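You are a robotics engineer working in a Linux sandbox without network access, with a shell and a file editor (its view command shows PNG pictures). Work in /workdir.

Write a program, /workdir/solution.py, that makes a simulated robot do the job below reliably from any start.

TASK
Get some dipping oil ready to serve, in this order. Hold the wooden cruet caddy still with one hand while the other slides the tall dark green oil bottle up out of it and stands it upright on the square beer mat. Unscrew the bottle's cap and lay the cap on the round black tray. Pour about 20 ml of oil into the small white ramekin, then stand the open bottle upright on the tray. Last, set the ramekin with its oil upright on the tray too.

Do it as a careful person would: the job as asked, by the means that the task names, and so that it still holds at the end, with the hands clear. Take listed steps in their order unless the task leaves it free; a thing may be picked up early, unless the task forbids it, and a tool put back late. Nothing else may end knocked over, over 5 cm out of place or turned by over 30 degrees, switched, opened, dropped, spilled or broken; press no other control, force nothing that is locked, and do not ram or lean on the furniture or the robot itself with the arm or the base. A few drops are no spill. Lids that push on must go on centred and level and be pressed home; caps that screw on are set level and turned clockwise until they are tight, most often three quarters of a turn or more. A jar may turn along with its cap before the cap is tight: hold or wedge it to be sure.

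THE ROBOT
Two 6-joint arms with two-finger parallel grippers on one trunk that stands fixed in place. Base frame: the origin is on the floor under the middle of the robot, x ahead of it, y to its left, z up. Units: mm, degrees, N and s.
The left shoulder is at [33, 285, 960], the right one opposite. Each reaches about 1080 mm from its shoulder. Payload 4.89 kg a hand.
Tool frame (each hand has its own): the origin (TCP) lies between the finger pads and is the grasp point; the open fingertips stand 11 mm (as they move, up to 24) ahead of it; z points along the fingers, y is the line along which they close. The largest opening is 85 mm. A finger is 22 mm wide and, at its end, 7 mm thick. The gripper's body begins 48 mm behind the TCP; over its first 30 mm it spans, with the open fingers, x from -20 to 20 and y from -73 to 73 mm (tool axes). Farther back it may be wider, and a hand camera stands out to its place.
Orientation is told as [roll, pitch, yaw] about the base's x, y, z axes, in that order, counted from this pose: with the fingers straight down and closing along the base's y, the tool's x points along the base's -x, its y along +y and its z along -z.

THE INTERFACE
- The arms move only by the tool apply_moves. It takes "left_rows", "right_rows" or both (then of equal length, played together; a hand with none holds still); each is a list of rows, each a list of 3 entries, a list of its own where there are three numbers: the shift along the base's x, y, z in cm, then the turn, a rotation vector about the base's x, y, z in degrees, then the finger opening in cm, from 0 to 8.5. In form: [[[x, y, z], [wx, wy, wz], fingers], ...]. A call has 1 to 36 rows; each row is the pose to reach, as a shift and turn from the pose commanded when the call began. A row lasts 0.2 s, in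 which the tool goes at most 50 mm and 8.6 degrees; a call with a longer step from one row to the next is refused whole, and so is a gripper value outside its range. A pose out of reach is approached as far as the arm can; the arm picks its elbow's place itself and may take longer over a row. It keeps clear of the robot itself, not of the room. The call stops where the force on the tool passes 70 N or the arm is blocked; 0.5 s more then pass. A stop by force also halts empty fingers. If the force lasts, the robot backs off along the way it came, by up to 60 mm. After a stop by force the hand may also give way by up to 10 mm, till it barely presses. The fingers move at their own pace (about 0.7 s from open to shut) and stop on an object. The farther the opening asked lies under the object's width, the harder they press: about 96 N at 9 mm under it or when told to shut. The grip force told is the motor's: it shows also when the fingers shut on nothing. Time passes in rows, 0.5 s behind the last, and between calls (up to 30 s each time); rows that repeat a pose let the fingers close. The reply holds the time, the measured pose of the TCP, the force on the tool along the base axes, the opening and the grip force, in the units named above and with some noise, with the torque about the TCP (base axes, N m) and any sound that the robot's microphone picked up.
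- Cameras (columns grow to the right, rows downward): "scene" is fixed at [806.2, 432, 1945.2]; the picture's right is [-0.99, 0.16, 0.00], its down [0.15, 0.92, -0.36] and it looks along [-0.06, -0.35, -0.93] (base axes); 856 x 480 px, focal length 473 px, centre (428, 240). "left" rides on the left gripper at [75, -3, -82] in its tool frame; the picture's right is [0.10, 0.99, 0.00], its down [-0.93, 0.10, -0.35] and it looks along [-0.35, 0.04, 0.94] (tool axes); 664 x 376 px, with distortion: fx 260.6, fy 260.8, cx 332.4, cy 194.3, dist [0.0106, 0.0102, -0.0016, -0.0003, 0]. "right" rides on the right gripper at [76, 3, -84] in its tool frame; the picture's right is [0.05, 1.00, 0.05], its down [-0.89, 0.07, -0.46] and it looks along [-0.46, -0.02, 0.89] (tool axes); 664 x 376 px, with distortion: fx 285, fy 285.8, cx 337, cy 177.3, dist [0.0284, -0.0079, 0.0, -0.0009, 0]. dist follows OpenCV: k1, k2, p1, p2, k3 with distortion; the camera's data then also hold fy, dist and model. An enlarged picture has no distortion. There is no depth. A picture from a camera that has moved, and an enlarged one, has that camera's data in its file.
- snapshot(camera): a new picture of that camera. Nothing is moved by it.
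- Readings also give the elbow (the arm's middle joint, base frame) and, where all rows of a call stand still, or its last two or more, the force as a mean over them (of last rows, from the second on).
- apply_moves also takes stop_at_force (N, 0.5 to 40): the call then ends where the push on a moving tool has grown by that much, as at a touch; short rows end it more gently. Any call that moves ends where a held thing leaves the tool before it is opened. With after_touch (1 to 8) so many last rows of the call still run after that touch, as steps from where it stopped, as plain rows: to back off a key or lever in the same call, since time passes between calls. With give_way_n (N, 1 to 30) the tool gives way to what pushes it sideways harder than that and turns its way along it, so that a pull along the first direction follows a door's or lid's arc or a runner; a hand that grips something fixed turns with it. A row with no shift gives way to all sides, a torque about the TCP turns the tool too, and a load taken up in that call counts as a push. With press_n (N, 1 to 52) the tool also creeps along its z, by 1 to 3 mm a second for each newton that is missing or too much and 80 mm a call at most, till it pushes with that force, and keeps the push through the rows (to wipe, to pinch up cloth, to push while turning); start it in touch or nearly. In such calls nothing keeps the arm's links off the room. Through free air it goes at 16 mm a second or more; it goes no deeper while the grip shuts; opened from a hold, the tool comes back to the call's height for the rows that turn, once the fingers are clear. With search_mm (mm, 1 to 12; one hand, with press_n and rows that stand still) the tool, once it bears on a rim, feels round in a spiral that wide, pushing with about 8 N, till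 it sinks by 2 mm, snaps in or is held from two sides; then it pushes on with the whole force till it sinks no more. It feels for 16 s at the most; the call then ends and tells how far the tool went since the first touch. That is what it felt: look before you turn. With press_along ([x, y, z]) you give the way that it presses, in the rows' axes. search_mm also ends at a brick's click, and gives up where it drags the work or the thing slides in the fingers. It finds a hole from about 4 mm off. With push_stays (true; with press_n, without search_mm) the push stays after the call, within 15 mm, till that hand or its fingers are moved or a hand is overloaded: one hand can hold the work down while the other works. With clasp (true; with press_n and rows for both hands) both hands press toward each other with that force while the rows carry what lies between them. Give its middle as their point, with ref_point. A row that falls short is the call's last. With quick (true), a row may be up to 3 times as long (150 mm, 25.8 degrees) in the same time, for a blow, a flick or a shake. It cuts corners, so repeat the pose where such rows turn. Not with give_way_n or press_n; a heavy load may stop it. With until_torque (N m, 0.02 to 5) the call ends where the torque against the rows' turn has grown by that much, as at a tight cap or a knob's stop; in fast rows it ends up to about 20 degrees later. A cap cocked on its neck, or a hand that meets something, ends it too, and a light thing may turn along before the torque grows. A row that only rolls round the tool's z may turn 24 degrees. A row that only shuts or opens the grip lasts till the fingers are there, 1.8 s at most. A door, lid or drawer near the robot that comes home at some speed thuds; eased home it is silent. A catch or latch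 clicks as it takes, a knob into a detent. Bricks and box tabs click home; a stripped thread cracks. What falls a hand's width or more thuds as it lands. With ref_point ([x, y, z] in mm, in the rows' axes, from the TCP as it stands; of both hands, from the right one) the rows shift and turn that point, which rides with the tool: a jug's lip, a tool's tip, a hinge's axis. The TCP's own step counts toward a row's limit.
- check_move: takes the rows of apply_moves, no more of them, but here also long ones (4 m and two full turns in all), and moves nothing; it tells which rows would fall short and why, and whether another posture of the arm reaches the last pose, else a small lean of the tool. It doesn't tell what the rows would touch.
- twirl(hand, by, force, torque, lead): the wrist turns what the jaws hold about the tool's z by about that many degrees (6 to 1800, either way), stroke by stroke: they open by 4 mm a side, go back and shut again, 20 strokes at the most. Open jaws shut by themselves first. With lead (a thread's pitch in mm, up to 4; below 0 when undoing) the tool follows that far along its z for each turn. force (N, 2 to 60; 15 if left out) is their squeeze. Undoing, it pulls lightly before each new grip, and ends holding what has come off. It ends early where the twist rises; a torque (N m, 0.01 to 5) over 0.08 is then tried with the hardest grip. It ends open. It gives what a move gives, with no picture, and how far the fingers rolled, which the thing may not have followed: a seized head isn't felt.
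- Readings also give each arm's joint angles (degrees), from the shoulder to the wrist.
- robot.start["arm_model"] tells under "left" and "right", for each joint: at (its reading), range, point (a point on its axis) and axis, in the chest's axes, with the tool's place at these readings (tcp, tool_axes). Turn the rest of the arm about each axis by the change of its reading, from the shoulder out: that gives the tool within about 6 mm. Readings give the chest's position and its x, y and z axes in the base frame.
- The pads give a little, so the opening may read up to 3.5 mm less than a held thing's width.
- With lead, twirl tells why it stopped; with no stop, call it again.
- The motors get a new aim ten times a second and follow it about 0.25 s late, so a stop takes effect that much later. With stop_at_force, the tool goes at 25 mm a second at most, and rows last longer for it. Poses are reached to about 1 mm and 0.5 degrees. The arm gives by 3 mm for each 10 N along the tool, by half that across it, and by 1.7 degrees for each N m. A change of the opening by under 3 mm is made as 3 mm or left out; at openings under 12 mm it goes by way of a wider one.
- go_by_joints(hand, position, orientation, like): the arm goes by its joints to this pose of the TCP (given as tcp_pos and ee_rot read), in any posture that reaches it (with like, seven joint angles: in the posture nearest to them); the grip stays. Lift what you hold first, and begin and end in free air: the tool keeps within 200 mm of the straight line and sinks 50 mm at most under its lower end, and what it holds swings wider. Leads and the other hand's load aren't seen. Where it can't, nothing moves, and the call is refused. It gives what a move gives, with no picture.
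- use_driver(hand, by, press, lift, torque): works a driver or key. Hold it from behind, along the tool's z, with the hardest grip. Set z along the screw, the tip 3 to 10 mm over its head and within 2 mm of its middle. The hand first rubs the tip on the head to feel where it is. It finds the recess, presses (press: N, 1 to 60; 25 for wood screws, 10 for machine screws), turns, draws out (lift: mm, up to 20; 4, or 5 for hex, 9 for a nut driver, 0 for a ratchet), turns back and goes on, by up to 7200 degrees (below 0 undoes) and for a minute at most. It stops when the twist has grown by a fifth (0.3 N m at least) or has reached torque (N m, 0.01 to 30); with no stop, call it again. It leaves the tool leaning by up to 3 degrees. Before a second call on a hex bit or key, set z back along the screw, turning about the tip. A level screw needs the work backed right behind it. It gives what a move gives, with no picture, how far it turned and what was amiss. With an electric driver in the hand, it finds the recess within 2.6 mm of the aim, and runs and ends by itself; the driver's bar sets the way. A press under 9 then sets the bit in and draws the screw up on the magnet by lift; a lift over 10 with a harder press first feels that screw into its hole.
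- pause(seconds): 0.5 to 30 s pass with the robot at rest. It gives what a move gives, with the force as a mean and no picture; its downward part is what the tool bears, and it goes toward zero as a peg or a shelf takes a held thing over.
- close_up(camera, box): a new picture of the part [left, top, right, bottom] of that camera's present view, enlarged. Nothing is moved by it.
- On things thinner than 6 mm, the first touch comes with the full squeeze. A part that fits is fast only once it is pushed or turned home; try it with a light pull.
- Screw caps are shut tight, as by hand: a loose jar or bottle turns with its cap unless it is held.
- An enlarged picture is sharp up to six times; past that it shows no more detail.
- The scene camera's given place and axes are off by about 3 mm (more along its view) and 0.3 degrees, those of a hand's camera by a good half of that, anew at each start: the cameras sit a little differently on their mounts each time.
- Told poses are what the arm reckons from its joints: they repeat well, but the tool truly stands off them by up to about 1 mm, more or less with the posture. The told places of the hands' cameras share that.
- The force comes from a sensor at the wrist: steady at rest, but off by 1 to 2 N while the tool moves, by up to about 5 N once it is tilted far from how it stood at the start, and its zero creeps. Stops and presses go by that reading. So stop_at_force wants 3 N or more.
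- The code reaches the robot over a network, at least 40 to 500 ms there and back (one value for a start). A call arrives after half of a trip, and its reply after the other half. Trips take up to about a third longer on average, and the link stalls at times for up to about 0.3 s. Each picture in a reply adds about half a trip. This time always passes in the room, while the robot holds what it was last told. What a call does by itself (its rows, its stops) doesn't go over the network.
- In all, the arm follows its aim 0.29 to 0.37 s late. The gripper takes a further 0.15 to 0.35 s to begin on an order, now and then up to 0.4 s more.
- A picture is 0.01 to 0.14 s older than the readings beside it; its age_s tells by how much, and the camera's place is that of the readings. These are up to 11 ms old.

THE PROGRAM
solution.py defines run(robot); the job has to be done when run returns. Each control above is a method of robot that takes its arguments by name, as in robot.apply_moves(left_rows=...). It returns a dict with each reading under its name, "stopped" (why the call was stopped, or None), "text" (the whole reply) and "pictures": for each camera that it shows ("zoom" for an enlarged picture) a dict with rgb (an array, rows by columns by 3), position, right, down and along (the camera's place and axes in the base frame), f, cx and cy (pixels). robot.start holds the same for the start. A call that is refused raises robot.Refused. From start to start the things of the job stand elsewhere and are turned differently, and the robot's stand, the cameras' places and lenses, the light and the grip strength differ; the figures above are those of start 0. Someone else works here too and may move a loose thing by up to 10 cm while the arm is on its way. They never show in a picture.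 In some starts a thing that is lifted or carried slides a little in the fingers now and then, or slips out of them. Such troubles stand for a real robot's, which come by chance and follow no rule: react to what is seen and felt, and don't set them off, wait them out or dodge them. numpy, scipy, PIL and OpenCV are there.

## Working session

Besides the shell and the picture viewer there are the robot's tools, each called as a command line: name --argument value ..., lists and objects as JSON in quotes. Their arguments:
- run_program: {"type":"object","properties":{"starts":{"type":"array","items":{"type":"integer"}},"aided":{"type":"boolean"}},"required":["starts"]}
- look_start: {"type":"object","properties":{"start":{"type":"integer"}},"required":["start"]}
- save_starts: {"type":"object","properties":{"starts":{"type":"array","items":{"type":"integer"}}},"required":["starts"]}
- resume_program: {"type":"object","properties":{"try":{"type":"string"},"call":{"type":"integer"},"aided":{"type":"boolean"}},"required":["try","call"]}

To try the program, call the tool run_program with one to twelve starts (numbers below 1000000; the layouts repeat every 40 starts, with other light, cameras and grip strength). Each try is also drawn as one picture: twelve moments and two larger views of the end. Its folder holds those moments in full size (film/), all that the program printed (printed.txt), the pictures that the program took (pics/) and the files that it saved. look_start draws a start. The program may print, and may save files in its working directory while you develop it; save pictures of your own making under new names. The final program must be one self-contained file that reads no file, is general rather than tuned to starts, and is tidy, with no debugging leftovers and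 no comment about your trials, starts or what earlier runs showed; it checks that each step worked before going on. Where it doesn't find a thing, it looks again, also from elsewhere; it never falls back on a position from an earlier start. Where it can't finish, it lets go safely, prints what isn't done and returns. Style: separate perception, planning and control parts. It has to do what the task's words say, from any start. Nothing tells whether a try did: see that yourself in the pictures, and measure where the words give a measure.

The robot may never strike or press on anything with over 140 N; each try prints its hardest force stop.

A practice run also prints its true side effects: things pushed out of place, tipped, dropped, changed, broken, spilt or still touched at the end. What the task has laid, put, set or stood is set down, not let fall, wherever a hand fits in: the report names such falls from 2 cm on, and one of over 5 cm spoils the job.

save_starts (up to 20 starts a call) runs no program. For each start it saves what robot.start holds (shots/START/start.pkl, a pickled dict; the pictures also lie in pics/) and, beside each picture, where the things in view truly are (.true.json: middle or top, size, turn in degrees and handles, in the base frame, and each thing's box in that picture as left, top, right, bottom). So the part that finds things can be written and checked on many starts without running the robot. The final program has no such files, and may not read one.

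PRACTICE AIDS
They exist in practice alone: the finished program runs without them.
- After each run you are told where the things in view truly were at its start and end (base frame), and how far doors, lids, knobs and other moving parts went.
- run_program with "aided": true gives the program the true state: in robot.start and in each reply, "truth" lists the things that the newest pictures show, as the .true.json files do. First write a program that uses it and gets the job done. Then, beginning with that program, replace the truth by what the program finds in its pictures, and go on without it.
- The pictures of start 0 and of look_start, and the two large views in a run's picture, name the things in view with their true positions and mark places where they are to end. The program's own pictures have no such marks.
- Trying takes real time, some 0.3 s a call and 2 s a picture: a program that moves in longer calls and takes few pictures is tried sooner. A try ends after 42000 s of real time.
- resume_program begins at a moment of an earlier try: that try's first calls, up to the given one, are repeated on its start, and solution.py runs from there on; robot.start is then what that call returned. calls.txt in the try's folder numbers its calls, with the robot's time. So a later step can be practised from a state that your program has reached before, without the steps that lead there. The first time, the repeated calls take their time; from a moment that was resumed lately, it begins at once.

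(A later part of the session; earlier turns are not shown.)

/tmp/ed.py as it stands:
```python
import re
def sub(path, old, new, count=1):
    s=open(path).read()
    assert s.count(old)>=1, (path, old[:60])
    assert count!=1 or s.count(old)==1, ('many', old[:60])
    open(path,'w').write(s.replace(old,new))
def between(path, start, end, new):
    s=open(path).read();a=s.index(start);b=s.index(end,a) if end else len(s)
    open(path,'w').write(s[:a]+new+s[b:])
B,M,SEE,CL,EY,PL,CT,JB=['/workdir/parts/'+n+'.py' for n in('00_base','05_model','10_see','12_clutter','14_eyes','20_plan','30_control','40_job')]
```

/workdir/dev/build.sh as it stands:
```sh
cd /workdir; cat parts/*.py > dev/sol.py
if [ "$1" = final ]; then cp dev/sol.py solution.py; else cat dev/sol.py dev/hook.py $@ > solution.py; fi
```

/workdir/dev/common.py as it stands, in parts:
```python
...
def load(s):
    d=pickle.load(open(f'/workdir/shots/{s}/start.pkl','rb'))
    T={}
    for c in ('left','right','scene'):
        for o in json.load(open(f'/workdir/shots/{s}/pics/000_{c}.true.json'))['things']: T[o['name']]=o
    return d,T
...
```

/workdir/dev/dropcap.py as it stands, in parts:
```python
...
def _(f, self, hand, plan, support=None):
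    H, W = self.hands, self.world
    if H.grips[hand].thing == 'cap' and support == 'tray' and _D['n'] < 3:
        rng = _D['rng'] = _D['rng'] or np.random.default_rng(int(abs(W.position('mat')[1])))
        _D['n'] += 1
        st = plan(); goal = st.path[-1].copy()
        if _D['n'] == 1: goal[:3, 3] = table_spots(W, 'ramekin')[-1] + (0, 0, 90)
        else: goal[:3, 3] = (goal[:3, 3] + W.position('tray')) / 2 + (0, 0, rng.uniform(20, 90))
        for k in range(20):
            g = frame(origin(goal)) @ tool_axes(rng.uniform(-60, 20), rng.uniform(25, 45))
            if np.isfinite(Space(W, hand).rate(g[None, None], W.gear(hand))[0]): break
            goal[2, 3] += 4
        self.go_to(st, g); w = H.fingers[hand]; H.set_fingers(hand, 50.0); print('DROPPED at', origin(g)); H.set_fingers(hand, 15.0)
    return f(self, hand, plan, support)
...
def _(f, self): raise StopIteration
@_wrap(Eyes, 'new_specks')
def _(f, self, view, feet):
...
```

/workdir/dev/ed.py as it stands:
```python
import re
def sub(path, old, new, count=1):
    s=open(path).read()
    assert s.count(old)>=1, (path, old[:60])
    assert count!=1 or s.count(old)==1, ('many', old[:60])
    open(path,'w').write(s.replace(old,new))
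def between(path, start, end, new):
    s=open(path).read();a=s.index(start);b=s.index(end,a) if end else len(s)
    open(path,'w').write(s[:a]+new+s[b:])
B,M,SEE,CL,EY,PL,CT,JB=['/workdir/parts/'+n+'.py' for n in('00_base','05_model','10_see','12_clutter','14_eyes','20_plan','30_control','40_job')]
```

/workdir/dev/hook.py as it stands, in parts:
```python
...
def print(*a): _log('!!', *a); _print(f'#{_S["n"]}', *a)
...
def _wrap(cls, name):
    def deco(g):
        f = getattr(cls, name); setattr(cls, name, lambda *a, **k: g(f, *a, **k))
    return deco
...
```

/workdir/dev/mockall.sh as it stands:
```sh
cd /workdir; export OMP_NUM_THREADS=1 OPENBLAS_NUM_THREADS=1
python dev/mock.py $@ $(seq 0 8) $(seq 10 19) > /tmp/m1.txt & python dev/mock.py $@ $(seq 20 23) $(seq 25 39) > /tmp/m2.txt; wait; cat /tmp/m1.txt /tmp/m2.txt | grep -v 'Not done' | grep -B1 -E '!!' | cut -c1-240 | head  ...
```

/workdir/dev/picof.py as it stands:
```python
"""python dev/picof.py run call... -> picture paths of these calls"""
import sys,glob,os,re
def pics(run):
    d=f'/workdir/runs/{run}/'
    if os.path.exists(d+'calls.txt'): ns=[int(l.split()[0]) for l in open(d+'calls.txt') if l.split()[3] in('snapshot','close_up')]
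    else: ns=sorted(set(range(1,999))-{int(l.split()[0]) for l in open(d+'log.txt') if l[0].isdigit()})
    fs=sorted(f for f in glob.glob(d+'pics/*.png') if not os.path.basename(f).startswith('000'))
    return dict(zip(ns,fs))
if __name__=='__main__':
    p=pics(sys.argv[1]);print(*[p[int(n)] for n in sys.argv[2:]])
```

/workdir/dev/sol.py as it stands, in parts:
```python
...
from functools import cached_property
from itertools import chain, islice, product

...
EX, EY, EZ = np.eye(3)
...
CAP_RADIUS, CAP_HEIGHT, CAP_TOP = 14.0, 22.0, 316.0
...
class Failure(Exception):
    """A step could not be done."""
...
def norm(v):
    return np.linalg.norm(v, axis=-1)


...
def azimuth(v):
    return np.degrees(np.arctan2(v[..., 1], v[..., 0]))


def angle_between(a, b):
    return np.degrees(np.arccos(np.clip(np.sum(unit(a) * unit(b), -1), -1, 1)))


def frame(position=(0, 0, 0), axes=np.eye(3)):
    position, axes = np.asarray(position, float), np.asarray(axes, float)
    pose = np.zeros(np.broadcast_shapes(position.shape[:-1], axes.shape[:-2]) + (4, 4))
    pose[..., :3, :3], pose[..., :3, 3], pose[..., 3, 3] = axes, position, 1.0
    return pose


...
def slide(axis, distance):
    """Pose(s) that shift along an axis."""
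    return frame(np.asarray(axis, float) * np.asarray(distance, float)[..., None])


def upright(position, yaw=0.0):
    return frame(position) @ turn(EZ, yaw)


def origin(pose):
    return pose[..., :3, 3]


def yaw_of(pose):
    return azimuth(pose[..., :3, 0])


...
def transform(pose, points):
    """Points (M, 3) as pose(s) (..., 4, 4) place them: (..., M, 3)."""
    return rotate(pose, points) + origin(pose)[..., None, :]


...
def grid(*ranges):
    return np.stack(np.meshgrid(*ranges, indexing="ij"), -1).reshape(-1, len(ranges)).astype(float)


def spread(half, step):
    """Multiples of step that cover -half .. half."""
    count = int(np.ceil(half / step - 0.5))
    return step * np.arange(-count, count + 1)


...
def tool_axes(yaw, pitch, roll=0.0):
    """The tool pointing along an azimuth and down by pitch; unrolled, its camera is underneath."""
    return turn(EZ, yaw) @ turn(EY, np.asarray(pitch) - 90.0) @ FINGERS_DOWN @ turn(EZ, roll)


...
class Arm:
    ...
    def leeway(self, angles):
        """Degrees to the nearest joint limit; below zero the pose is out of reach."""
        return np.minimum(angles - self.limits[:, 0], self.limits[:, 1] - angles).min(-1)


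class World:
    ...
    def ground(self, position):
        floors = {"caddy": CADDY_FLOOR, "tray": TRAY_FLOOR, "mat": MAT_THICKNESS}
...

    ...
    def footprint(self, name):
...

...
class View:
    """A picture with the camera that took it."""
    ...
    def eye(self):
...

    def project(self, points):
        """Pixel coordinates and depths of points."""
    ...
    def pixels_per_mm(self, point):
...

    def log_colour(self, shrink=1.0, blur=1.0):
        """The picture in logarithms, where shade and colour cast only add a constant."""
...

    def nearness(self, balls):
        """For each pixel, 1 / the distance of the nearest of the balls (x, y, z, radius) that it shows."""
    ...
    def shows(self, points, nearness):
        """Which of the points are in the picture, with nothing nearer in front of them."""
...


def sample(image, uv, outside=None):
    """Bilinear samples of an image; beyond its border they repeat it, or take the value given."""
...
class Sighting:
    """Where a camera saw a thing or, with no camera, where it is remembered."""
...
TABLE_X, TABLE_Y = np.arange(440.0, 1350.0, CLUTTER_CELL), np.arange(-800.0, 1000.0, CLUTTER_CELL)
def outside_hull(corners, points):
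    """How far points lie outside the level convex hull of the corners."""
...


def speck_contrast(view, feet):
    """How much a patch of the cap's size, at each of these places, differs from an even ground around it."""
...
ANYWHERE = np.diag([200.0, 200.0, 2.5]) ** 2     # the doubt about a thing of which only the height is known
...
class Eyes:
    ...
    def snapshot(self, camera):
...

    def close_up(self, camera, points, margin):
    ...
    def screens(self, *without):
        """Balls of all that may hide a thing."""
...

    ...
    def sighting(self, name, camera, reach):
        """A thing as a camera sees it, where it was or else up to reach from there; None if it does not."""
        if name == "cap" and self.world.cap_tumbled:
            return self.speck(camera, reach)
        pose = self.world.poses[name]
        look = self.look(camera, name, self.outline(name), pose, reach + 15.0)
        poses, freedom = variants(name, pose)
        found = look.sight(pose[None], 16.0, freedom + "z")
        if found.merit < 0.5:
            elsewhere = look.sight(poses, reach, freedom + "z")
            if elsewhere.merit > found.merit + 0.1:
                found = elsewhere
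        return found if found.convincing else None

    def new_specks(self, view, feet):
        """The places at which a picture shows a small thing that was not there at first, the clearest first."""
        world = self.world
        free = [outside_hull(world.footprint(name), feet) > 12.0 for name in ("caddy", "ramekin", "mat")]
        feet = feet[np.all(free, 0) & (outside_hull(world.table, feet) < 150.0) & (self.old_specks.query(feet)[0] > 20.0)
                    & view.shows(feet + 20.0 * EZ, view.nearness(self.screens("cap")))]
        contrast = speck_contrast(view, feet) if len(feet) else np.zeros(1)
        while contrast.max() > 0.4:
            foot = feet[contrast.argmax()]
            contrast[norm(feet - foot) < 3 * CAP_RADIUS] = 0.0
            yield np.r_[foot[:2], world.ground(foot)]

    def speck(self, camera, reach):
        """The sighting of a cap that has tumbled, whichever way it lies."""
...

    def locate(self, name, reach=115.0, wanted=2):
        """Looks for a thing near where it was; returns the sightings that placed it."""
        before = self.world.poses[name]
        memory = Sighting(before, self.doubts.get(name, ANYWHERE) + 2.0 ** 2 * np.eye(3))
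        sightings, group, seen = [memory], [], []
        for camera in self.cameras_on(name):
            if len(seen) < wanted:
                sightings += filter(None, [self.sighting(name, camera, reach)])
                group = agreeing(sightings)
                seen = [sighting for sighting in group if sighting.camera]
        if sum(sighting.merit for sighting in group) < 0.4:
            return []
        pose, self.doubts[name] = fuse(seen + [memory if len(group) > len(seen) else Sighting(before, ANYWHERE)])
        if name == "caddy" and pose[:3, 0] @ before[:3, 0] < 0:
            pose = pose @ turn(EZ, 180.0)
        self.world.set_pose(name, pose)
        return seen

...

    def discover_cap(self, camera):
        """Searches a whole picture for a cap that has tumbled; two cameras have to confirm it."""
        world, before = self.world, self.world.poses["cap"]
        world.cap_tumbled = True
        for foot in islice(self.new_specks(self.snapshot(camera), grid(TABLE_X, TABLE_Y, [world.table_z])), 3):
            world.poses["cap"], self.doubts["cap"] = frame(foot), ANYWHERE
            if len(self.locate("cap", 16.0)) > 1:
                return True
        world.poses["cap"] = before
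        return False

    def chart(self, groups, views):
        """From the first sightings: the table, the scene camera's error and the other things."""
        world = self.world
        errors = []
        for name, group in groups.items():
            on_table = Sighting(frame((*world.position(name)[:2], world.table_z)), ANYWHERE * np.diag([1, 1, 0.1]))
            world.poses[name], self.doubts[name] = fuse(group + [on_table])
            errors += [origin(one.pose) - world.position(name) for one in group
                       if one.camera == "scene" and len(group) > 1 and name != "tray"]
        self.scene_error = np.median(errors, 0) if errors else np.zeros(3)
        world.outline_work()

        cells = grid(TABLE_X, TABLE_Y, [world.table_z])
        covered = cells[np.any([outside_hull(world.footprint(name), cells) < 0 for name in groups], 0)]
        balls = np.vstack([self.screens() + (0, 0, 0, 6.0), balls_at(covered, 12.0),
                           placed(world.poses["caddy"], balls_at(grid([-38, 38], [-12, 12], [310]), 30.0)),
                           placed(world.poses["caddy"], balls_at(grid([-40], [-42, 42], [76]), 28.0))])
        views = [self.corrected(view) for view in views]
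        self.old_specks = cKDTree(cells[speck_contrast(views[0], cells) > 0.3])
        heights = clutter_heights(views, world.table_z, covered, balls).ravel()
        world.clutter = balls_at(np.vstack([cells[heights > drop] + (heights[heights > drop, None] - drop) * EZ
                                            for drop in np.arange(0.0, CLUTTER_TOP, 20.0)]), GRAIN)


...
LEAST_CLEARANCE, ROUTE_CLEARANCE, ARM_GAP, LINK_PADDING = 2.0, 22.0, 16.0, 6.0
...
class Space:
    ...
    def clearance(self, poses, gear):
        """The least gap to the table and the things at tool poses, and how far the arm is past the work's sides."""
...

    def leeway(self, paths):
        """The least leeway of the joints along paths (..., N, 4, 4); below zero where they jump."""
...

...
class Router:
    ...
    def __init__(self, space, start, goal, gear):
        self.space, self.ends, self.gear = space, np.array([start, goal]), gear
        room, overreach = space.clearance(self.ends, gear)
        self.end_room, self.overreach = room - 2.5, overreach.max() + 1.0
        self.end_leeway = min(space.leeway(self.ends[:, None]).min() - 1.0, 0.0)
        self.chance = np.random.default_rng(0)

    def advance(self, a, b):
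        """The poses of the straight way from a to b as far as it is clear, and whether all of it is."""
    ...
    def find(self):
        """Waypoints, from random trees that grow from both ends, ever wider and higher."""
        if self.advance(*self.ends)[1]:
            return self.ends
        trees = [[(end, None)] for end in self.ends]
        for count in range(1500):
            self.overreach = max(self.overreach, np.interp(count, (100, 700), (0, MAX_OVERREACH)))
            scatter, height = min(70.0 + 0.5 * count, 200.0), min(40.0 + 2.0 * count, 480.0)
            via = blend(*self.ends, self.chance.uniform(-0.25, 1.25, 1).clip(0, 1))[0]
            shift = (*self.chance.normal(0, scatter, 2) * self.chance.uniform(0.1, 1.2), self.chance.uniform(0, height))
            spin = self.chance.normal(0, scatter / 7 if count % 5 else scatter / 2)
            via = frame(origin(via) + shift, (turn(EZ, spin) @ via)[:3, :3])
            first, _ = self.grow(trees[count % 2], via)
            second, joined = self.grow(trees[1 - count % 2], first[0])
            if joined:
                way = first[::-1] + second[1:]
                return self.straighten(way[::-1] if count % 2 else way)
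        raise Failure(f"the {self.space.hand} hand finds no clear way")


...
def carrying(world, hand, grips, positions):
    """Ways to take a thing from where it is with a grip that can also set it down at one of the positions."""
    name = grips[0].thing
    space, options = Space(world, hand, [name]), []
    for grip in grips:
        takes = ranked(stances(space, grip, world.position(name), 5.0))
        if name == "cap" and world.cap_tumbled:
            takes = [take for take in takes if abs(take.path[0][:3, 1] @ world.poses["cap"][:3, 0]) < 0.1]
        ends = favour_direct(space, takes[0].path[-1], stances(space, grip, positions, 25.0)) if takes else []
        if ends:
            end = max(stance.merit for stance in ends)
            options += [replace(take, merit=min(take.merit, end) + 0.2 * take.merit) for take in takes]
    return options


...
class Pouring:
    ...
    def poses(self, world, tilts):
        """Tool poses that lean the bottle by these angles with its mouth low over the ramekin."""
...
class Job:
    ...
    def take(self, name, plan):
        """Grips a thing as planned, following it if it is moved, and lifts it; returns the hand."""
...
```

```bash
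cd /workdir; cat /tmp/mock.out; echo; sed -n '/== lay the cap/,$p' runs/022_start26/log.txt | cut -c1-150 | sed -n 2,8p; for s in 25 26 28; do echo $s; sed -n '/== lay the cap/,$p' runs/022_start$s/log.txt | grep "speck\|see cap\|DROP\|MOVED\|lift\|missed" | sed 's/ sd .*//; s/F \[.*\] w/w/; s/\(\.[0-9][0-9]\)[0-9]*/\1/' | cut -c1-120; done
```

```text
 0 cpu HIGH139r  1 cpu HIGH157r  2 cpu HIGH103r  3 cpu HIGH209b HIGH78r  4 cpu HIGH73b HIGH115r  6 cpu HIGH182b HIGH206b HIGH290r  7 cpu HIGH83r 11 cpu HIGH80r 12 cpu HIGH82r 13 cpu HIGH337r 14 cpu HIGH153b HIGH124b HIGH300b HIGH241r 15 cpu HIGH127r 16 cpu HIGH76b HIGH83r 17 cpu HIGH171r 18 cpu HIGH181r 20 cpu HIGH82r 21 cpu HIGH76b HIGH237r 23 cpu HIGH120r 25 cpu HIGH337r 26 cpu HIGH101r 27 cpu HIGH89r 28 cpu HIGH93r 30 cpu HIGH202b HIGH64b HIGH64b HIGH142r 32 cpu HIGH76b HIGH244r 33 cpu HIGH68b HIGH144r 37 cpu HIGH102r 38 cpu HIGH154r 39 cpu HIGH83r 
  see tray l#72:0.99/0.99 r#73:0.80/0.57 2 [810.7 322.3 753.6] err [-0.3 -0.7 -0.9] sd [2.3 3.  1.9]
74 128.6 l travel 14 [761.  -23.4 994.3] F [ 0.3 -0.1 -1.4] M [-0.04, -0.1, 0.1] w 27.7  {'left hand out of reach, approached as far as the arm can': 
!! Trying to lay the cap on the tray: the left hand did not arrive (it fell short)
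  see tray s#75:0.93/1.00 r#76:0.83/0.57 2 [810.6 322.4 754.9] err [-0.4 -0.6  0.4] sd [2.2 3.1 2.3]
77 136.6 l travel 25 [ 748.5  227.7 1037.4] F [5.1 2.2 3.7] M [-0.36, 0.14, 0.05] w 27.7 stopped in row 20 (left hand): the force on the tool passed i
!! Trying to lay the cap on the tray: the left hand did not arrive (stopped in row 20 (left hand): the force on the tool passed its limit at 78 N (the
  see tray s#78:0.88/0.83 l#79:1.00/0.39 2 [810.6 322.6 755.2] err [-0.4 -0.4  0.7] sd [2.7 3.1 2.8]
25
  see cap l#83:0.81/1.00 r#84:0.86/1.00 2 [828.1 289.7 744.2] err [ 0.1 -1.3  0.2]
  see cap l#87:0.92/1.00 r#88:0.89/1.00 2 [828.2 289.3 743. ] err [ 0.2 -1.7 -1. ]
  see cap l#89:0.86/1.00 r#90:0.86/1.00 2 [828.6 289.4 742.6] err [ 0.6 -1.6 -1.4]
  see cap l#92:0.94/1.00 r#93:0.92/1.00 2 [827.6 289.7 743.6] err [-0.4 -1.3 -0.4]
96 162.3 l lift 4 [827.5 290.2 811.4] w 27.3   cap off [-0.6  0.3 -0.6] tilt 0.3/179
  see cap l#103:0.94/1.00 r#104:0.89/1.00 2 [814.9 293.8 745.5] err [-0.1 -0.2  1.5]
26
  see cap l#84:0.86/1.00 r#85:0.88/1.00 2 [726.6 347.8 757.4] err [ 1.6 -3.2  0.4]
  see cap l#88:0.89/1.00 r#89:0.85/1.00 2 [726.7 348.7 757.7] err [ 1.7 -2.3  0.7]
  see cap l#90:0.92/1.00 r#91:0.79/1.00 2 [726.5 348.6 757.7] err [ 1.5 -2.4  0.7]
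  see cap l#93:1.00/1.00 r#94:0.82/1.00 2 [726.1 349.2 758.3] err [ 1.1 -1.8  1.3]
97 160.4 l lift 4 [726.2 349.1 826.4] w 27.7  {'stops so far': '1, the hardest at 78 N'} cap off [ 1.2 -0.3  1.4] tilt 0
  see cap l#105:1.00/1.00 r#106:0.83/1.00 2 [698.4 343.7 758.1] err [ 0.4 -0.3  1.1]
28
  see cap l#76:NONE r#77:0.84/0.89 s#78:NONE 0 [876.8 291.2 753.2] err [ 11.8   2.2 -71.8]
    speck scene 96 [776.  264.  753.2] [0.86] 21 57
    speck right 98 [766.  272.  753.2] [0.55] 77 57
    speck scene 99 [776.  268.  753.2] [1.15] 51 57
  see cap l#97:NONE r#98:0.75/1.00 s#99:0.75/1.00 2 [769.6 270.6 753.2] err [-95.4 -18.4 -71.8]
    speck right 103 [767.6 274.6 753.2] [0.46] 60 57
    speck scene 104 [769.6 270.6 753.2] [0.95] 72 57
  see cap l#102:NONE r#103:0.75/1.00 s#104:0.75/1.00 2 [768.9 272.  753.2] err [-96.1 -17.  -71.8]
    speck right 107 [766.9 274.  753.2] [0.44] 63 57
  see cap l#106:NONE r#107:0.75/1.00 1 [768.2 272.6 753.2] err [-96.8 -16.4 -71.8]
!! MOVED lid [865. 289. 836.] by [-97. -16. -70.] tilt 180
110 175.4 l lift 4 [767.9 272.5 821.3] w 27.3   cap off [ 0.6  0.2 -0.7] tilt 0.5/179
    speck left 115 [838.8 433.6 758.2] [1.27] 160 90
    speck right 116 [824.8 439.6 758.2] [0.97] 69 90
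  see cap l#115:0.75/1.00 r#116:0.75/1.00 2 [835.8 434.9 758.2] err [ 7.8 -3.1 -3.8]
    speck left 119 [839.8 432.9 758.2] [1.26] 161 90
    speck right 120 [825.8 440.9 758.2] [0.94] 74 90
  see cap l#119:0.75/1.00 r#120:0.75/1.00 2 [836.4 434.8 758.2] err [ 8.4 -3.2 -3.8]
    speck left 121 [840.4 432.8 758.2] [1.25] 161 90
    speck right 122 [828.4 440.8 758.2] [0.93] 64 90
  see cap l#121:0.75/1.00 r#122:0.75/1.00 2 [837.2 434.6 758.2] err [ 9.2 -3.4 -3.8]
    speck left 124 [833.2 436.6 758.2] [0.98] 162 90
    speck right 125 [827.2 436.6 758.2] [0.56] 61 90
  see cap l#124:0.75/1.00 r#125:0.75/1.00 2 [834.3 435.7 758.2] err [ 6.3 -2.3 -3.8]
128 199.7 l lift 4 [834.3 435.8 826.1] w 27.6   cap off [ 6.6  0.2 -2.9] tilt 0.3/89
    speck left 133 [936.3 417.2 753.2] [0.00] 49 180
    speck right 134 [862.3 579.2 758.2] [0.47] 129 180
    speck scene 135 [804.3 465.2 758.2] [0.74] 132 180
  see cap l#133:0.75/1.00 r#134:0.75/1.00 s#135:0.75/1.00 1 [936.3 417.2 756.3] err [130.3 -50.8  -2.7]
    speck left 138 [822.3 317.2 753.2] [0.62] 136 180
    speck right 140 [1050.3  429.2  753.2] [0.38] 78 180
  see cap l#138:0.75/1.00 s#139:NONE r#140:0.75/1.00 1 [822.3 317.2 755. ] err [  16.3 -150.8   -4. ]
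    speck left 142 [852.3 351.2 753.2] [0.85] 39 180
  see cap l#142:0.75/1.00 r#143:NONE 1 [852.3 351.2 754.2] err [  46.3 -116.8   -4.8]
    speck left 145 [882.3 285.2 753.2] [1.12] 157 180
  see cap l#145:0.75/1.00 r#146:NONE 1 [882.3 285.2 753.7] err [  76.3 -182.8   -5.3]
    speck left 148 [890.3 289.2 753.2] [0.68] 136 180
    speck right 149 [970.3 229.2 753.2] [0.40] 43 180
  see cap l#148:0.75/1.00 r#149:0.75/1.00 1 [887.2 287.6 753.5] err [  81.2 -180.4   -5.5]
!! Trying to lay the cap on the tray: the left hand missed the cap
```

```bash
cd /workdir; cat > /tmp/e.py <<'E'
import sys; sys.path.insert(0,'dev')
from ed import *
between(CL,'def rib_direction','def sharp_patches','''def ribbed_patch(view, foot, reach):
    """The pose near a place in which a cap on its side best explains fine ribs in a picture, and how clear they are."""
    steps = spread(reach + CAP_RADIUS, 0.25)
    feet = foot + grid(steps, steps, [0.0])
    patch = sample(view.log_colour(blur=0.7)[..., 1], view.project(feet + CAP_RADIUS * EZ)[0]).reshape(len(steps), -1)
    along_x, along_y = np.gradient(patch - cv2.GaussianBlur(patch, (0, 0), 4.0))
    doubled = np.dstack([along_y ** 2 - along_x ** 2, -2 * along_x * along_y])
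    doubled = cv2.GaussianBlur(doubled / (norm(doubled)[..., None] + 0.012 ** 2), (0, 0), 24.0, borderType=cv2.BORDER_CONSTANT)
    clearness = norm(doubled).ravel()
    return upright(feet[clearness.argmax()], azimuth(doubled).ravel()[clearness.argmax()] / 2), clearness.max()


''')
E
python /tmp/e.py; sh dev/build.sh; cat > dev/t17.py <<'E'
import sys,pickle,json; sys.path.insert(0,'dev')
from sol import *
from picof import pics
np.set_printoptions(precision=1,suppress=True,linewidth=200)
def show(tag,v,p):
    pose,c=ribbed_patch(v,np.array(p,float),20); print(tag,f'{v.pixels_per_mm(p):.1f}px el{90-angle_between(v.eye-p,EZ):.0f}',(origin(pose)-p)[:2],f'{yaw_of(pose):.0f} {c:.2f}')
for i,(cam,p) in enumerate(pickle.load(open('runs/018_start99/caps.pkl','rb'))):
    if i%3: show(cam,View(cam,p),(795,-84,754))
P=pics('022_start28')
def view(n):
    j=json.load(open(P[n][:-3]+'json')); j['rgb']=cv2.imread(P[n])[...,::-1]; return View('x',j)
for n in (115,116,121,122,124,125): show(n,view(n),(828,438,760))
for n,p in ((133,(936,417,755)),(134,(862,579,760)),(135,(806,468,760)),(138,(822,317,755)),(142,(852,351,755)),(145,(882,285,755)),(148,(890,289,755)),(97,(768,273,755)),(99,(768,273,755))): show(f'F{n}',view(n),p)
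E
python dev/t17.py
```

```text
scene 5.4px el76 [ 0. -2.] -29 0.64
scene 1.8px el76 [-0.2 -1.8] -28 0.48
left 4.1px el37 [14.2  3.2] -49 0.24
left 1.4px el37 [17.8 -1. ] -52 0.21
right 4.0px el48 [-3.5 -8.8] -28 0.56
right 1.4px el48 [-5.  -9.8] -28 0.34
115 1.3px el36 [19.  -3.5] -22 0.42
116 1.2px el32 [-10.8   8.8] 66 0.30
121 1.3px el36 [18.5 -3.2] -22 0.41
122 1.2px el32 [-10.5   9. ] 66 0.27
124 1.4px el67 [5.8 0.5] -20 0.57
125 1.2px el32 [-9.8  9.2] 66 0.32
F133 0.9px el18 [15.2 -5.2] -41 0.04
F134 1.1px el28 [-25.2 -17.8] 53 0.24
F135 1.5px el76 [-23.5 -17.8] -4 0.33
F138 1.9px el24 [-19.5  13.8] -4 0.26
F142 1.4px el63 [ 24.5 -27.5] -31 0.31
F145 1.4px el58 [33.5 -6.8] -76 0.03
F148 1.4px el63 [31.8 22. ] -5 0.06
F97 3.1px el53 [  3.8 -14.8] -31 0.27
F99 3.9px el83 [-4.2 -1.8] 65 0.22
```

```bash
cd /workdir; cat > /tmp/e.py <<'E'
import sys; sys.path.insert(0,'dev')
from ed import *
between(CL,'def ribbed_patch','def sharp_patches','''def lying_cap(view, foot):
    """The sighting, near a place, of the cap on its side: a patch of fine ribs that run along its axis."""
    steps = spread(36.0, 0.25)
    feet = foot + grid(steps, steps, [0.0])
    patch = sample(view.log_colour(blur=0.7)[..., 1], view.project(feet + 18.0 * EZ)[0]).reshape(len(steps), -1)
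    along_x, along_y = np.gradient(patch - cv2.GaussianBlur(patch, (0, 0), 4.0))
    ribs = np.dstack([along_y ** 2 - along_x ** 2, -2 * along_x * along_y])     # their direction, at twice the angle
    ribs /= norm(ribs)[..., None] + 0.012 ** 2
    ribs = cv2.GaussianBlur(ribs, (0, 0), 24.0, borderType=cv2.BORDER_CONSTANT).reshape(-1, 2)
    middle, sight = norm(ribs).argmax(), view.eye - foot
    doubt = (2.0 + 7.0 * norm(sight[:2]) / sight[2]) ** 2 * np.eye(3)
    return Sighting(upright(feet[middle], azimuth(ribs[middle]) / 2), doubt, norm(ribs[middle]), 1.0, view.camera, 0.17)


''')
sub(EY,'''        if name == "cap" and self.world.cap_tumbled:
            return self.speck(camera, reach)
''','')
sub(EY,'''                found = elsewhere
''','''                found = elsewhere
        if name == "cap" and self.world.cap_tumbled and not found.convincing:
            found = lying_cap(self.close_up(camera, transform(pose, CAP_RADIUS * EZ[None]), 45.0), origin(pose))
''')
between(EY,'    def new_specks','    def locate(self','')
between(EY,'    def discover_cap','    def chart(self','''    def discover_cap(self, camera):
        """Searches a whole picture for a speck that was not there at first, and confirms it as the cap in close-ups."""
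        world, before, view = self.world, self.world.poses["cap"], self.snapshot(camera)
        feet = grid(TABLE_X, TABLE_Y, [world.table_z])
        free = [outside_hull(world.footprint(name), feet) > 12.0 for name in ("caddy", "ramekin", "mat")]
        free += [outside_hull(world.table, feet) < 150.0, self.old_specks.query(feet)[0] > 20.0,
                 view.shows(feet + CAP_RADIUS * EZ, view.nearness(self.screens("cap")))]
        contrast = speck_contrast(view, feet) * np.all(free, 0)
        world.cap_tumbled = True
        for _ in range(3):
            if contrast.max() > 0.4:
                foot = feet[contrast.argmax()]
                world.poses["cap"], self.doubts["cap"] = frame((*foot[:2], world.ground(foot))), ANYWHERE
                if sum(sighting.merit for sighting in self.locate("cap", 20.0)) > 0.33:
                    return True
                contrast[norm(feet - foot) < 3 * CAP_RADIUS] = 0.0
        world.poses["cap"] = before
        return False

''')
sub(B,'import chain, islice, product','import chain, product')
sub(PL,'''            takes = [take for take in takes if abs(take.path[0][:3, 1] @ world.poses["cap"][:3, 0]) < 0.1]
''','''            askew = [abs(take.path[0][:3, 1] @ world.poses["cap"][:3, 0]) for take in takes]
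            takes = [replace(take, merit=take.merit - 100.0 * sine) for take, sine in zip(takes, askew)]
''')
sub(PL,'''        room, overreach = space.clearance(self.ends, gear)
''','''        room, overreach = space.clearance(self.ends, gear)
        if room[1] < -ARM_GAP / 2 or space.leeway(goal[None]) < 0:
            raise Failure(f"the {space.hand} hand has no room at its goal")
''')
sub(PL,'min(space.leeway(self.ends[:, None]).min() - 1.0, 0.0)','min(space.leeway(self.ends[:, None]).min() - 1.0, 0.0)')
between('/workdir/dev/dropcap.py',"@_wrap(Eyes, 'new_specks')",None,'')
sub('/workdir/dev/dropcap.py',"""        for k in range(20):
            g = frame(origin(goal)) @ tool_axes(rng.uniform(-60, 20), rng.uniform(25, 45))""","""        for k in range(200):
            g = frame(origin(goal)) @ tool_axes(rng.uniform(-90, 40), rng.uniform(25, 45 + k / 8))""")
sub('/workdir/dev/dropcap.py',"goal[2, 3] += 4","goal[2, 3] += 0.5")
sub('/workdir/dev/dropcap.py',"rng.uniform(20, 90)","rng.uniform(0, 30)")
sub('/workdir/dev/dropcap.py',"+ (0, 0, 90)","+ (0, 0, 50)")
E
python /tmp/e.py; sh dev/build.sh dev/dropcap.py; python -c "import solution"
```

```text
(no output)
```

run_program --starts '[28,31,35,37]' --aided true

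```text
start 28: the program ran to its end; ended at 222 s after 133 calls; force stops 0; side effects: oil cruet is still touched; picture: runs/023_start28/film.png
truly, at the start (base frame, mm): cruet caddy middle [798.0, -3.0, 948.0], turned -13.0 degrees; tall oil bottle middle [760.0, 19.0, 919.0], turned -103.0 degrees; beer mat middle [722.0, -206.0, 756.0], turned 108.0 degrees; round tray middle [771.0, 518.0, 767.0], turned -117.0 degrees; ramekin middle [690.0, 141.0, 778.0], turned 54.0 degrees; lid middle [760.0, 19.0, 1068.0], turned -103.0 degrees
truly, at the end (base frame, mm): cruet caddy middle [798.0, -3.0, 948.0], turned -12.0 degrees; tall oil bottle middle [664.0, 32.0, 942.0], turned -96.0 degrees; beer mat middle [722.0, -206.0, 756.0], turned 108.0 degrees; round tray middle [771.0, 518.0, 767.0], turned -117.0 degrees; ramekin middle [690.0, 141.0, 778.0], turned 54.0 degrees; lid middle [852.0, 424.0, 770.0], turned 19.0 degrees; pepper shaker middle [846.0, 28.0, 807.0], turned -36.0 degrees; salt shaker middle [829.0, -51.0, 807.0], turned -36.0 degrees; menu right panel middle [1077.0, 333.0, 894.0], turned to 43.0 degrees (shut 172.0, open 0.0); cider table card middle [1094.0, 500.0, 817.0], turned -111.0 degrees; folding drinks menu middle [1108.0, 247.0, 894.0], turned 131.0 degrees; wire napkin stand middle [1001.0, 722.0, 822.0], turned 75.0 degrees; pink candle middle [1211.0, 535.0, 801.0], turned 70.0 degrees
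truly, parts that move: menu left panel turns from 172 (shut) to 0 (open) degrees: 41 at the start, 41 to 41 on the way, 41 at the end; menu right panel turns from 172 (shut) to 0 (open) degrees: 43 at the start, 43 to 43 on the way, 43 at the end
#73 Trying to lay the cap on the tray: the cap slipped out of the left hand
#85 MOVED lid [865. 292. 797.] by [-38. -34. -31.] tilt 180
#88 Trying to lay the cap on the tray: the cap slipped out of the left hand
#107 Trying to lay the cap on the tray: the cap slipped out of the left hand

start 31: the program ran to its end; ended at 208 s after 128 calls; force stops 0; side effects: oil cruet is still touched; picture: runs/023_start31/film.png
truly, at the start (base frame, mm): cruet caddy middle [1005.0, 151.0, 944.0], turned 89.0 degrees; tall oil bottle middle [989.0, 113.0, 915.0], turned -148.0 degrees; beer mat middle [859.0, -135.0, 752.0], turned -63.0 degrees; round tray middle [848.0, 536.0, 763.0], turned 157.0 degrees; ramekin middle [752.0, 118.0, 774.0], turned 94.0 degrees
truly, at the end (base frame, mm): cruet caddy middle [1005.0, 151.0, 944.0], turned 89.0 degrees; tall oil bottle middle [728.0, 223.0, 937.0], turned -157.0 degrees; beer mat middle [859.0, -135.0, 752.0], turned -63.0 degrees; round tray middle [848.0, 536.0, 763.0], turned 157.0 degrees; ramekin middle [752.0, 118.0, 774.0], turned 94.0 degrees; lid middle [859.0, 476.0, 766.0], turned -106.0 degrees; pepper shaker middle [966.0, 192.0, 803.0], turned 65.0 degrees; menu right panel middle [1127.0, 304.0, 902.0], turned to 43.0 degrees (shut 172.0, open 0.0); salt shaker middle [1046.0, 190.0, 803.0], turned 65.0 degrees; wire napkin stand middle [1106.0, 723.0, 817.0], turned 35.0 degrees; folding drinks menu middle [1139.0, 205.0,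 902.0], turned 119.0 degrees; menu left panel middle [1153.0, 106.0, 902.0], turned to 41.0 degrees (shut 172.0, open 0.0)
truly, parts that move: menu right panel turns from 172 (shut) to 0 (open) degrees: 43 at the start, 43 to 43 on the way, 43 at the end; menu left panel turns from 172 (shut) to 0 (open) degrees: 41 at the start, 41 to 41 on the way, 41 at the end
#70 Trying to lay the cap on the tray: the cap slipped out of the left hand
#82 MOVED lid [992. 312. 791.] by [-42.  24. -29.] tilt 180
#85 Trying to lay the cap on the tray: the cap slipped out of the left hand
#103 Trying to lay the cap on the tray: the cap slipped out of the left hand
#118 MOVED lid [868. 502. 803.] by [ 18.  -3. -37.] tilt 180

start 35: the program ran to its end; ended at 282 s after 129 calls; force stops 0; side effects: oil cruet is still touched; picture: runs/023_start35/film.png
truly, at the start (base frame, mm): cruet caddy middle [951.0, 63.0, 931.0], turned -145.0 degrees; tall oil bottle middle [978.0, 91.0, 903.0], turned -129.0 degrees; beer mat middle [767.0, -127.0, 739.0], turned -60.0 degrees; round tray middle [746.0, 452.0, 750.0], turned 87.0 degrees; ramekin middle [651.0, 55.0, 761.0], turned -84.0 degrees
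truly, at the end (base frame, mm): cruet caddy middle [950.0, 62.0, 931.0], turned -145.0 degrees; tall oil bottle middle [630.0, 159.0, 925.0], turned -134.0 degrees; beer mat middle [767.0, -127.0, 739.0], turned -60.0 degrees; round tray middle [746.0, 452.0, 750.0], turned 87.0 degrees; ramekin middle [651.0, 55.0, 761.0], turned -84.0 degrees; lid middle [757.0, 393.0, 753.0], turned 110.0 degrees; salt shaker middle [894.0, 72.0, 790.0], turned -169.0 degrees; pepper shaker middle [941.0, 6.0, 790.0], turned -169.0 degrees; menu left panel middle [1136.0, 287.0, 876.0], turned to 41.0 degrees (shut 172.0, open 0.0)
truly, parts that move: menu left panel turns from 172 (shut) to 0 (open) degrees: 41 at the start, 41 to 41 on the way, 41 at the end; menu right panel turns from 172 (shut) to 0 (open) degrees: 43 at the start, 43 to 43 on the way, 43 at the end
#69 Trying to lay the cap on the tray: the cap slipped out of the left hand
#85 Trying to lay the cap on the tray: the cap slipped out of the left hand
#103 Trying to lay the cap on the tray: the cap slipped out of the left hand
#119 MOVED lid [800. 398. 796.] by [-31.  12. -43.] tilt 180

start 37: the program ran to its end; ended at 265 s after 149 calls; force stops 0; side effects: none; picture: runs/023_start37/film.png
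truly, at the start (base frame, mm): cruet caddy middle [987.0, 52.0, 945.0], turned 117.0 degrees; tall oil bottle middle [999.0, 16.0, 917.0], turned -100.0 degrees; beer mat middle [986.0, -294.0, 753.0], turned -168.0 degrees; round tray middle [818.0, 367.0, 765.0], turned 171.0 degrees; ramekin middle [750.0, -1.0, 775.0], turned -54.0 degrees
truly, at the end (base frame, mm): 
truly, parts that move: menu left panel turns from 172 (shut) to 0 (open) degrees: 41 at the start, 41 to 41 on the way, 41 at the end; menu right panel turns from 172 (shut) to 0 (open) degrees: 43 at the start, 43 to 43 on the way, 43 at the end
#73 Trying to lay the cap on the tray: the left hand has no room at its goal
#77 Trying to lay the cap on the tray: the cap slipped out of the left hand
#122 Trying to lay the cap on the tray: the cap slipped out of the left hand
```

```bash
cd /workdir; for s in 37; do echo $s; sed -n '/== lay the cap/,$p' runs/023_start$s/log.txt | grep "see cap\|lift\|missed\|!!" | sed 's/ sd .*//; s/F \[.*\] w/w/; s/\(\.[0-9][0-9]\)[0-9]*/\1/' | cut -c1-120; done; grep -h "l lift.*cap off" runs/023*/log.txt | sed 's/.*w /w /' | paste - -
```

```text
37
!! Trying to lay the cap on the tray: the left hand has no room at its goal
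!! Trying to lay the cap on the tray: the cap slipped out of the left hand
  see cap l#80:NONE r#81:NONE s#82:NONE 0 [773.9 319.6 757.6] err [ 14.9 -12.4  -1.4]
  see cap l#101:0.58/1.00 r#103:0.57/1.00 2 [754.1 329.6 757.6] err [-4.9 -2.4 -1.4]
  see cap l#107:0.57/1.00 r#109:0.57/1.00 2 [754.4 329.8 757.6] err [-4.6 -2.2 -1.4]
  see cap l#111:0.57/1.00 r#113:0.56/1.00 2 [754.3 329.8 757.6] err [-4.7 -2.2 -1.4]
  see cap l#115:0.81/1.00 r#117:0.58/1.00 2 [760.8 328.5 754.5] err [ 1.8 -3.5 -4.5]
120 217.2 l lift 4 [760.2 328.6 821.7] w 27.7   cap off [ 2.6  0.  -4.3] tilt 0.3/89
!! Trying to lay the cap on the tray: the cap slipped out of the left hand
  see cap l#125:0.83/1.00 r#126:0.92/1.00 2 [797.3 347.4 756.2] err [ 2.3  0.4 -0.8]
  see cap l#129:0.81/1.00 r#130:0.92/1.00 2 [798.7 348.  755.3] err [ 3.7  1.  -1.7]
  see cap l#131:0.81/1.00 r#132:0.86/1.00 2 [799.6 348.4 754.7] err [ 4.6  1.4 -2.3]
  see cap l#134:1.00/1.00 r#135:0.92/1.00 2 [796.8 348.2 754.8] err [ 1.8  1.2 -2.2]
138 245.1 l lift 4 [796.9 348.6 822.4] w 27.7   cap off [ 2.9  0.4 -1.6] tilt 0.0/180
  see cap l#146:1.00/1.00 r#147:0.83/1.00 2 [780.6 321.2 756.3] err [-0.4 -1.8 -0.7]
w 27.3   cap off [-2.2 -0.5 -1.9] tilt 0.2/180	w 27.3   cap off [ 0.1 -0.1 -2.2] tilt 0.3/180
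w 27.3   cap off [ 0.9 -0.1 -1.4] tilt 0.2/180	w 27.3   cap off [ 4.5 -0.2 -3.7] tilt 0.1/180
w 26.9   cap off [-1.7  0.3 -0.8] tilt 0.2/180	w 27.3   cap off [-1.5 -0.1 -2.3] tilt 0.1/180
w 27.8   cap off [-0.3 -0.4 -0.2] tilt 0.2/1	w 27.4   cap off [ 0.9 -0.4  0.3] tilt 0.3/0
w 27.4   cap off [-0.6 -0.6  0.5] tilt 0.2/180	w 27.7   cap off [ 2.6  0.  -4.3] tilt 0.3/89
w 27.7   cap off [ 2.9  0.4 -1.6] tilt 0.0/180	
```

```bash
cd /workdir
cat > /tmp/e.py <<'E'
import sys; sys.path.insert(0,'dev')
from ed import *
sub(PL,'''        """Waypoints, from random trees that grow from both ends, ever wider and higher."""
        if self.advance(*self.ends)[1]:
            return self.ends
''','''        """Waypoints: straight, in a low hop, or from random trees that grow from both ends, ever wider and higher."""
        start, goal = self.ends
        for way in [self.ends] + [[start, *slide(EZ, hop) @ self.ends, goal] for hop in (14.0, 38.0)]:
            if all(self.advance(*leg)[1] for leg in zip(way[:-1], way[1:])):
                return way
        climb = 0.5 if self.space.hand in self.space.world.held else 2.0
''')
sub(PL,'min(40.0 + 2.0 * count, 480.0)','min(40.0 + climb * count, 480.0)')
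E
python /tmp/e.py; sh dev/build.sh; time sh dev/mockall.sh; grep -c slow /tmp/m[12].txt
```

```text
 0 cpu3 sim28 L+cad(48) m41 lean0 R+bot(24) !!  File "/workdir/dev/sol.py", line 98, in origin |     return pose[..., :3, 3] |            ~~~~^^^^^^^^^^^^ | TypeError: list indices must be integers or slices, not tuple
 1 cpu7 sim204 L+cad(49) m39 lean0 R+bot(31) R-(49) R+bot(28) L-(48) watch(245,41,159) !!  File "/workdir/dev/sol.py", line 98, in origin |     return pose[..., :3, 3] |            ~~~~^^^^^^^^^^^^ | TypeError: list indices must be integers
 2 cpu5 sim91 L+cad(47) m44 lean0 R+bot(40) R-(58) R+bot(48) !!  File "/workdir/dev/sol.py", line 98, in origin |     return pose[..., :3, 3] |            ~~~~^^^^^^^^^^^^ | TypeError: list indices must be integers or slices, not tuple
 3 cpu6 sim50 R+cad(46) m43 lean0 L+bot(50) HIGH212b L-(24) !!  File "/workdir/dev/sol.py", line 98, in origin |     return pose[..., :3, 3] |            ~~~~^^^^^^^^^^^^ | TypeError: list indices must be integers or slices, not tuple
 4 cpu6 sim44 SLIDE(35,0) L+cad(40) L+cad(39) m35 lean0 R+bot(16) !!  File "/workdir/dev/sol.py", line 98, in origin |     return pose[..., :3, 3] |            ~~~~^^^^^^^^^^^^ | TypeError: list indices must be integers or slices, not tuple
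 5 cpu3 sim28 L+cad(8) m46 lean0 R+bot(43) !!  File "/workdir/dev/sol.py", line 98, in origin |     return pose[..., :3, 3] |            ~~~~^^^^^^^^^^^^ | TypeError: list indices must be integers or slices, not tuple
 6 cpu3 sim29 L+cad(53) m33 lean18 R+bot(31) !!  File "/workdir/dev/sol.py", line 98, in origin |     return pose[..., :3, 3] |            ~~~~^^^^^^^^^^^^ | TypeError: list indices must be integers or slices, not tuple
 7 cpu10 sim201 L+cad(48) m43 lean0 R+bot(51) R-(44) R+bot(44) L-(51) watch(245,41,164) !!  File "/workdir/dev/sol.py", line 98, in origin |     return pose[..., :3, 3] |            ~~~~^^^^^^^^^^^^ | TypeError: list indices must be integer
 8 cpu5 sim29 L+cad(49) m42 lean0 R+bot(45) !!  File "/workdir/dev/sol.py", line 98, in origin |     return pose[..., :3, 3] |            ~~~~^^^^^^^^^^^^ | TypeError: list indices must be integers or slices, not tuple
10 cpu7 sim205 L+cad(48) m45 lean0 R+bot(43) R-(46) R+bot(37) L-(54) watch(335,41,-122) !!  File "/workdir/dev/sol.py", line 98, in origin |     return pose[..., :3, 3] |            ~~~~^^^^^^^^^^^^ | TypeError: list indices must be integer
11 cpu6 sim98 L+cad(49) m24 lean13 R+bot(8) R-(48) R+bot(42) !!  File "/workdir/dev/sol.py", line 98, in origin |     return pose[..., :3, 3] |            ~~~~^^^^^^^^^^^^ | TypeError: list indices must be integers or slices, not tuple
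12 cpu11 sim207 L+cad(48) m35 lean18 R+bot(29) R-(56) R+bot(35) L-(50) watch(245,41,149) !!  File "/workdir/dev/sol.py", line 98, in origin |     return pose[..., :3, 3] |            ~~~~^^^^^^^^^^^^ | TypeError: list indices must be intege
13 cpu3 sim55 L+cad(50) m41 lean0 R+bot(29) R-(49) R+bot(43) !!  File "/workdir/dev/sol.py", line 98, in origin |     return pose[..., :3, 3] |            ~~~~^^^^^^^^^^^^ | TypeError: list indices must be integers or slices, not tuple
14 cpu18 sim276 L+cad(55) m34 lean0 R+bot(9) R-(52) R+bot(50) L-(56) watch(585,41,-116) R-(19) R+ram(33) R-(54) L+ram(53) HIGH78r L-(53)
15 cpu4 sim55 L+cad(45) m43 lean0 R+bot(34) R-(41) R+bot(42) !!  File "/workdir/dev/sol.py", line 98, in origin |     return pose[..., :3, 3] |            ~~~~^^^^^^^^^^^^ | TypeError: list indices must be integers or slices, not tuple
16 cpu12 sim200 L+cad(51) m45 lean0 R+bot(45) R-(52) R+bot(47) L-(55) watch(245,41,169) !!  File "/workdir/dev/sol.py", line 98, in origin |     return pose[..., :3, 3] |            ~~~~^^^^^^^^^^^^ | TypeError: list indices must be integer
17 cpu2 sim56 L+cad(46) m36 lean0 R+bot(9) R-(49) R+bot(47) !!  File "/workdir/dev/sol.py", line 98, in origin |     return pose[..., :3, 3] |            ~~~~^^^^^^^^^^^^ | TypeError: list indices must be integers or slices, not tuple
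18 cpu2 sim28 L+cad(47) m44 lean0 R+bot(39) !!  File "/workdir/dev/sol.py", line 98, in origin |     return pose[..., :3, 3] |            ~~~~^^^^^^^^^^^^ | TypeError: list indices must be integers or slices, not tuple
19 cpu5 sim29 L+cad(31) m40 lean0 R+bot(24) !!  File "/workdir/dev/sol.py", line 98, in origin |     return pose[..., :3, 3] |            ~~~~^^^^^^^^^^^^ | TypeError: list indices must be integers or slices, not tuple
20 cpu6 sim94 L+cad(41) m36 lean0 R+bot(19) R-(47) R+bot(50) !!  File "/workdir/dev/sol.py", line 98, in origin |     return pose[..., :3, 3] |            ~~~~^^^^^^^^^^^^ | TypeError: list indices must be integers or slices, not tuple
21 cpu2 sim29 L+cad(44) m28 lean18 R+bot(20) !!  File "/workdir/dev/sol.py", line 98, in origin |     return pose[..., :3, 3] |            ~~~~^^^^^^^^^^^^ | TypeError: list indices must be integers or slices, not tuple
22 cpu128 sim128 SLIDE(105,-15) L+cad(32) L+cad(44) m34 lean0 R+bot(17) R-(12) SLIDE(105,15) SLIDE(105,15) L+cad(54) R+bot(15) !!  File "/workdir/dev/sol.py", line 98, in origin |     return pose[..., :3, 3] |            ~~~~^^^^^^^^^^^^ | 
23 cpu4 sim31 L+cad(47) m28 lean13 R+bot(15) !!  File "/workdir/dev/sol.py", line 98, in origin |     return pose[..., :3, 3] |            ~~~~^^^^^^^^^^^^ | TypeError: list indices must be integers or slices, not tuple
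25 cpu2 sim56 L+cad(8) m41 lean0 R+bot(42) R-(47) R+bot(47) !!  File "/workdir/dev/sol.py", line 98, in origin |     return pose[..., :3, 3] |            ~~~~^^^^^^^^^^^^ | TypeError: list indices must be integers or slices, not tuple
26 cpu2 sim28 L+cad(51) m40 lean0 R+bot(21) !!  File "/workdir/dev/sol.py", line 98, in origin |     return pose[..., :3, 3] |            ~~~~^^^^^^^^^^^^ | TypeError: list indices must be integers or slices, not tuple
27 cpu7 sim95 L+cad(52) m33 lean18 R+bot(32) R-(52) R+bot(40) !!  File "/workdir/dev/sol.py", line 98, in origin |     return pose[..., :3, 3] |            ~~~~^^^^^^^^^^^^ | TypeError: list indices must be integers or slices, not tuple
28 cpu8 sim27 L+cad(42) m46 lean0 R+bot(47) !!  File "/workdir/dev/sol.py", line 98, in origin |     return pose[..., :3, 3] |            ~~~~^^^^^^^^^^^^ | TypeError: list indices must be integers or slices, not tuple
29 cpu6 sim97 R+cad(11) m31 lean0 L+bot(5) L-(19) R+bot(15) !!  File "/workdir/dev/sol.py", line 98, in origin |     return pose[..., :3, 3] |            ~~~~^^^^^^^^^^^^ | TypeError: list indices must be integers or slices, not tuple
30 cpu9 sim211 L+cad(35) m35 lean0 R+bot(12) HIGH196b R-(49) R+bot(39) L-(46) watch(245,41,-141) !!  File "/workdir/dev/sol.py", line 98, in origin |     return pose[..., :3, 3] |            ~~~~^^^^^^^^^^^^ | TypeError: list indices must b
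31 cpu2 sim54 L+cad(50) m38 lean0 R+bot(19) R-(49) R+bot(49) !!  File "/workdir/dev/sol.py", line 98, in origin |     return pose[..., :3, 3] |            ~~~~^^^^^^^^^^^^ | TypeError: list indices must be integers or slices, not tuple
32 cpu9 sim109 L+cad(48) m46 lean0 R+bot(47) R-(44) R+bot(36) L-(56) !!  File "/workdir/dev/sol.py", line 98, in origin |     return pose[..., :3, 3] |            ~~~~^^^^^^^^^^^^ | TypeError: list indices must be integers or slices, not tu
33 cpu11 sim46 SLIDE(35,30) L+cad(25) L+cad(51) m35 lean18 R+bot(23) !!  File "/workdir/dev/sol.py", line 98, in origin |     return pose[..., :3, 3] |            ~~~~^^^^^^^^^^^^ | TypeError: list indices must be integers or slices, not tu
34 cpu6 sim110 L+cad(47) m45 lean0 R+bot(42) R-(26) R+bot(26) L-(50) !!  File "/workdir/dev/sol.py", line 98, in origin |     return pose[..., :3, 3] |            ~~~~^^^^^^^^^^^^ | TypeError: list indices must be integers or slices, not tu
35 cpu3 sim30 L+cad(45) m35 lean18 R+bot(27) !!  File "/workdir/dev/sol.py", line 98, in origin |     return pose[..., :3, 3] |            ~~~~^^^^^^^^^^^^ | TypeError: list indices must be integers or slices, not tuple
36 cpu3 sim80 L+cad(49) m16 lean13 R+bot(4) R-(8) R+bot(8) R-(50) R+bot(54) !!  File "/workdir/dev/sol.py", line 98, in origin |     return pose[..., :3, 3] |            ~~~~^^^^^^^^^^^^ | TypeError: list indices must be integers or slices,
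37 cpu1 sim56 L+cad(48) m37 lean0 R+bot(18) R-(50) R+bot(45) !!  File "/workdir/dev/sol.py", line 98, in origin |     return pose[..., :3, 3] |            ~~~~^^^^^^^^^^^^ | TypeError: list indices must be integers or slices, not tuple
38 cpu2 sim30 L+cad(18) m38 lean18 R+bot(46) !!  File "/workdir/dev/sol.py", line 98, in origin |     return pose[..., :3, 3] |            ~~~~^^^^^^^^^^^^ | TypeError: list indices must be integers or slices, not tuple
39 cpu4 sim54 L+cad(48) m45 lean0 R+bot(35) R-(49) R+bot(50) !!  File "/workdir/dev/sol.py", line 98, in origin |     return pose[..., :3, 3] |            ~~~~^^^^^^^^^^^^ | TypeError: list indices must be integers or slices, not tuple
  3 cpu HIGH212b 14 cpu HIGH78r 30 cpu HIGH196b 39 cpu /tmp/m1.txt:0
/tmp/m2.txt:0
real	3m35.934s
user	5m14.499s
sys	0m13.173s
```

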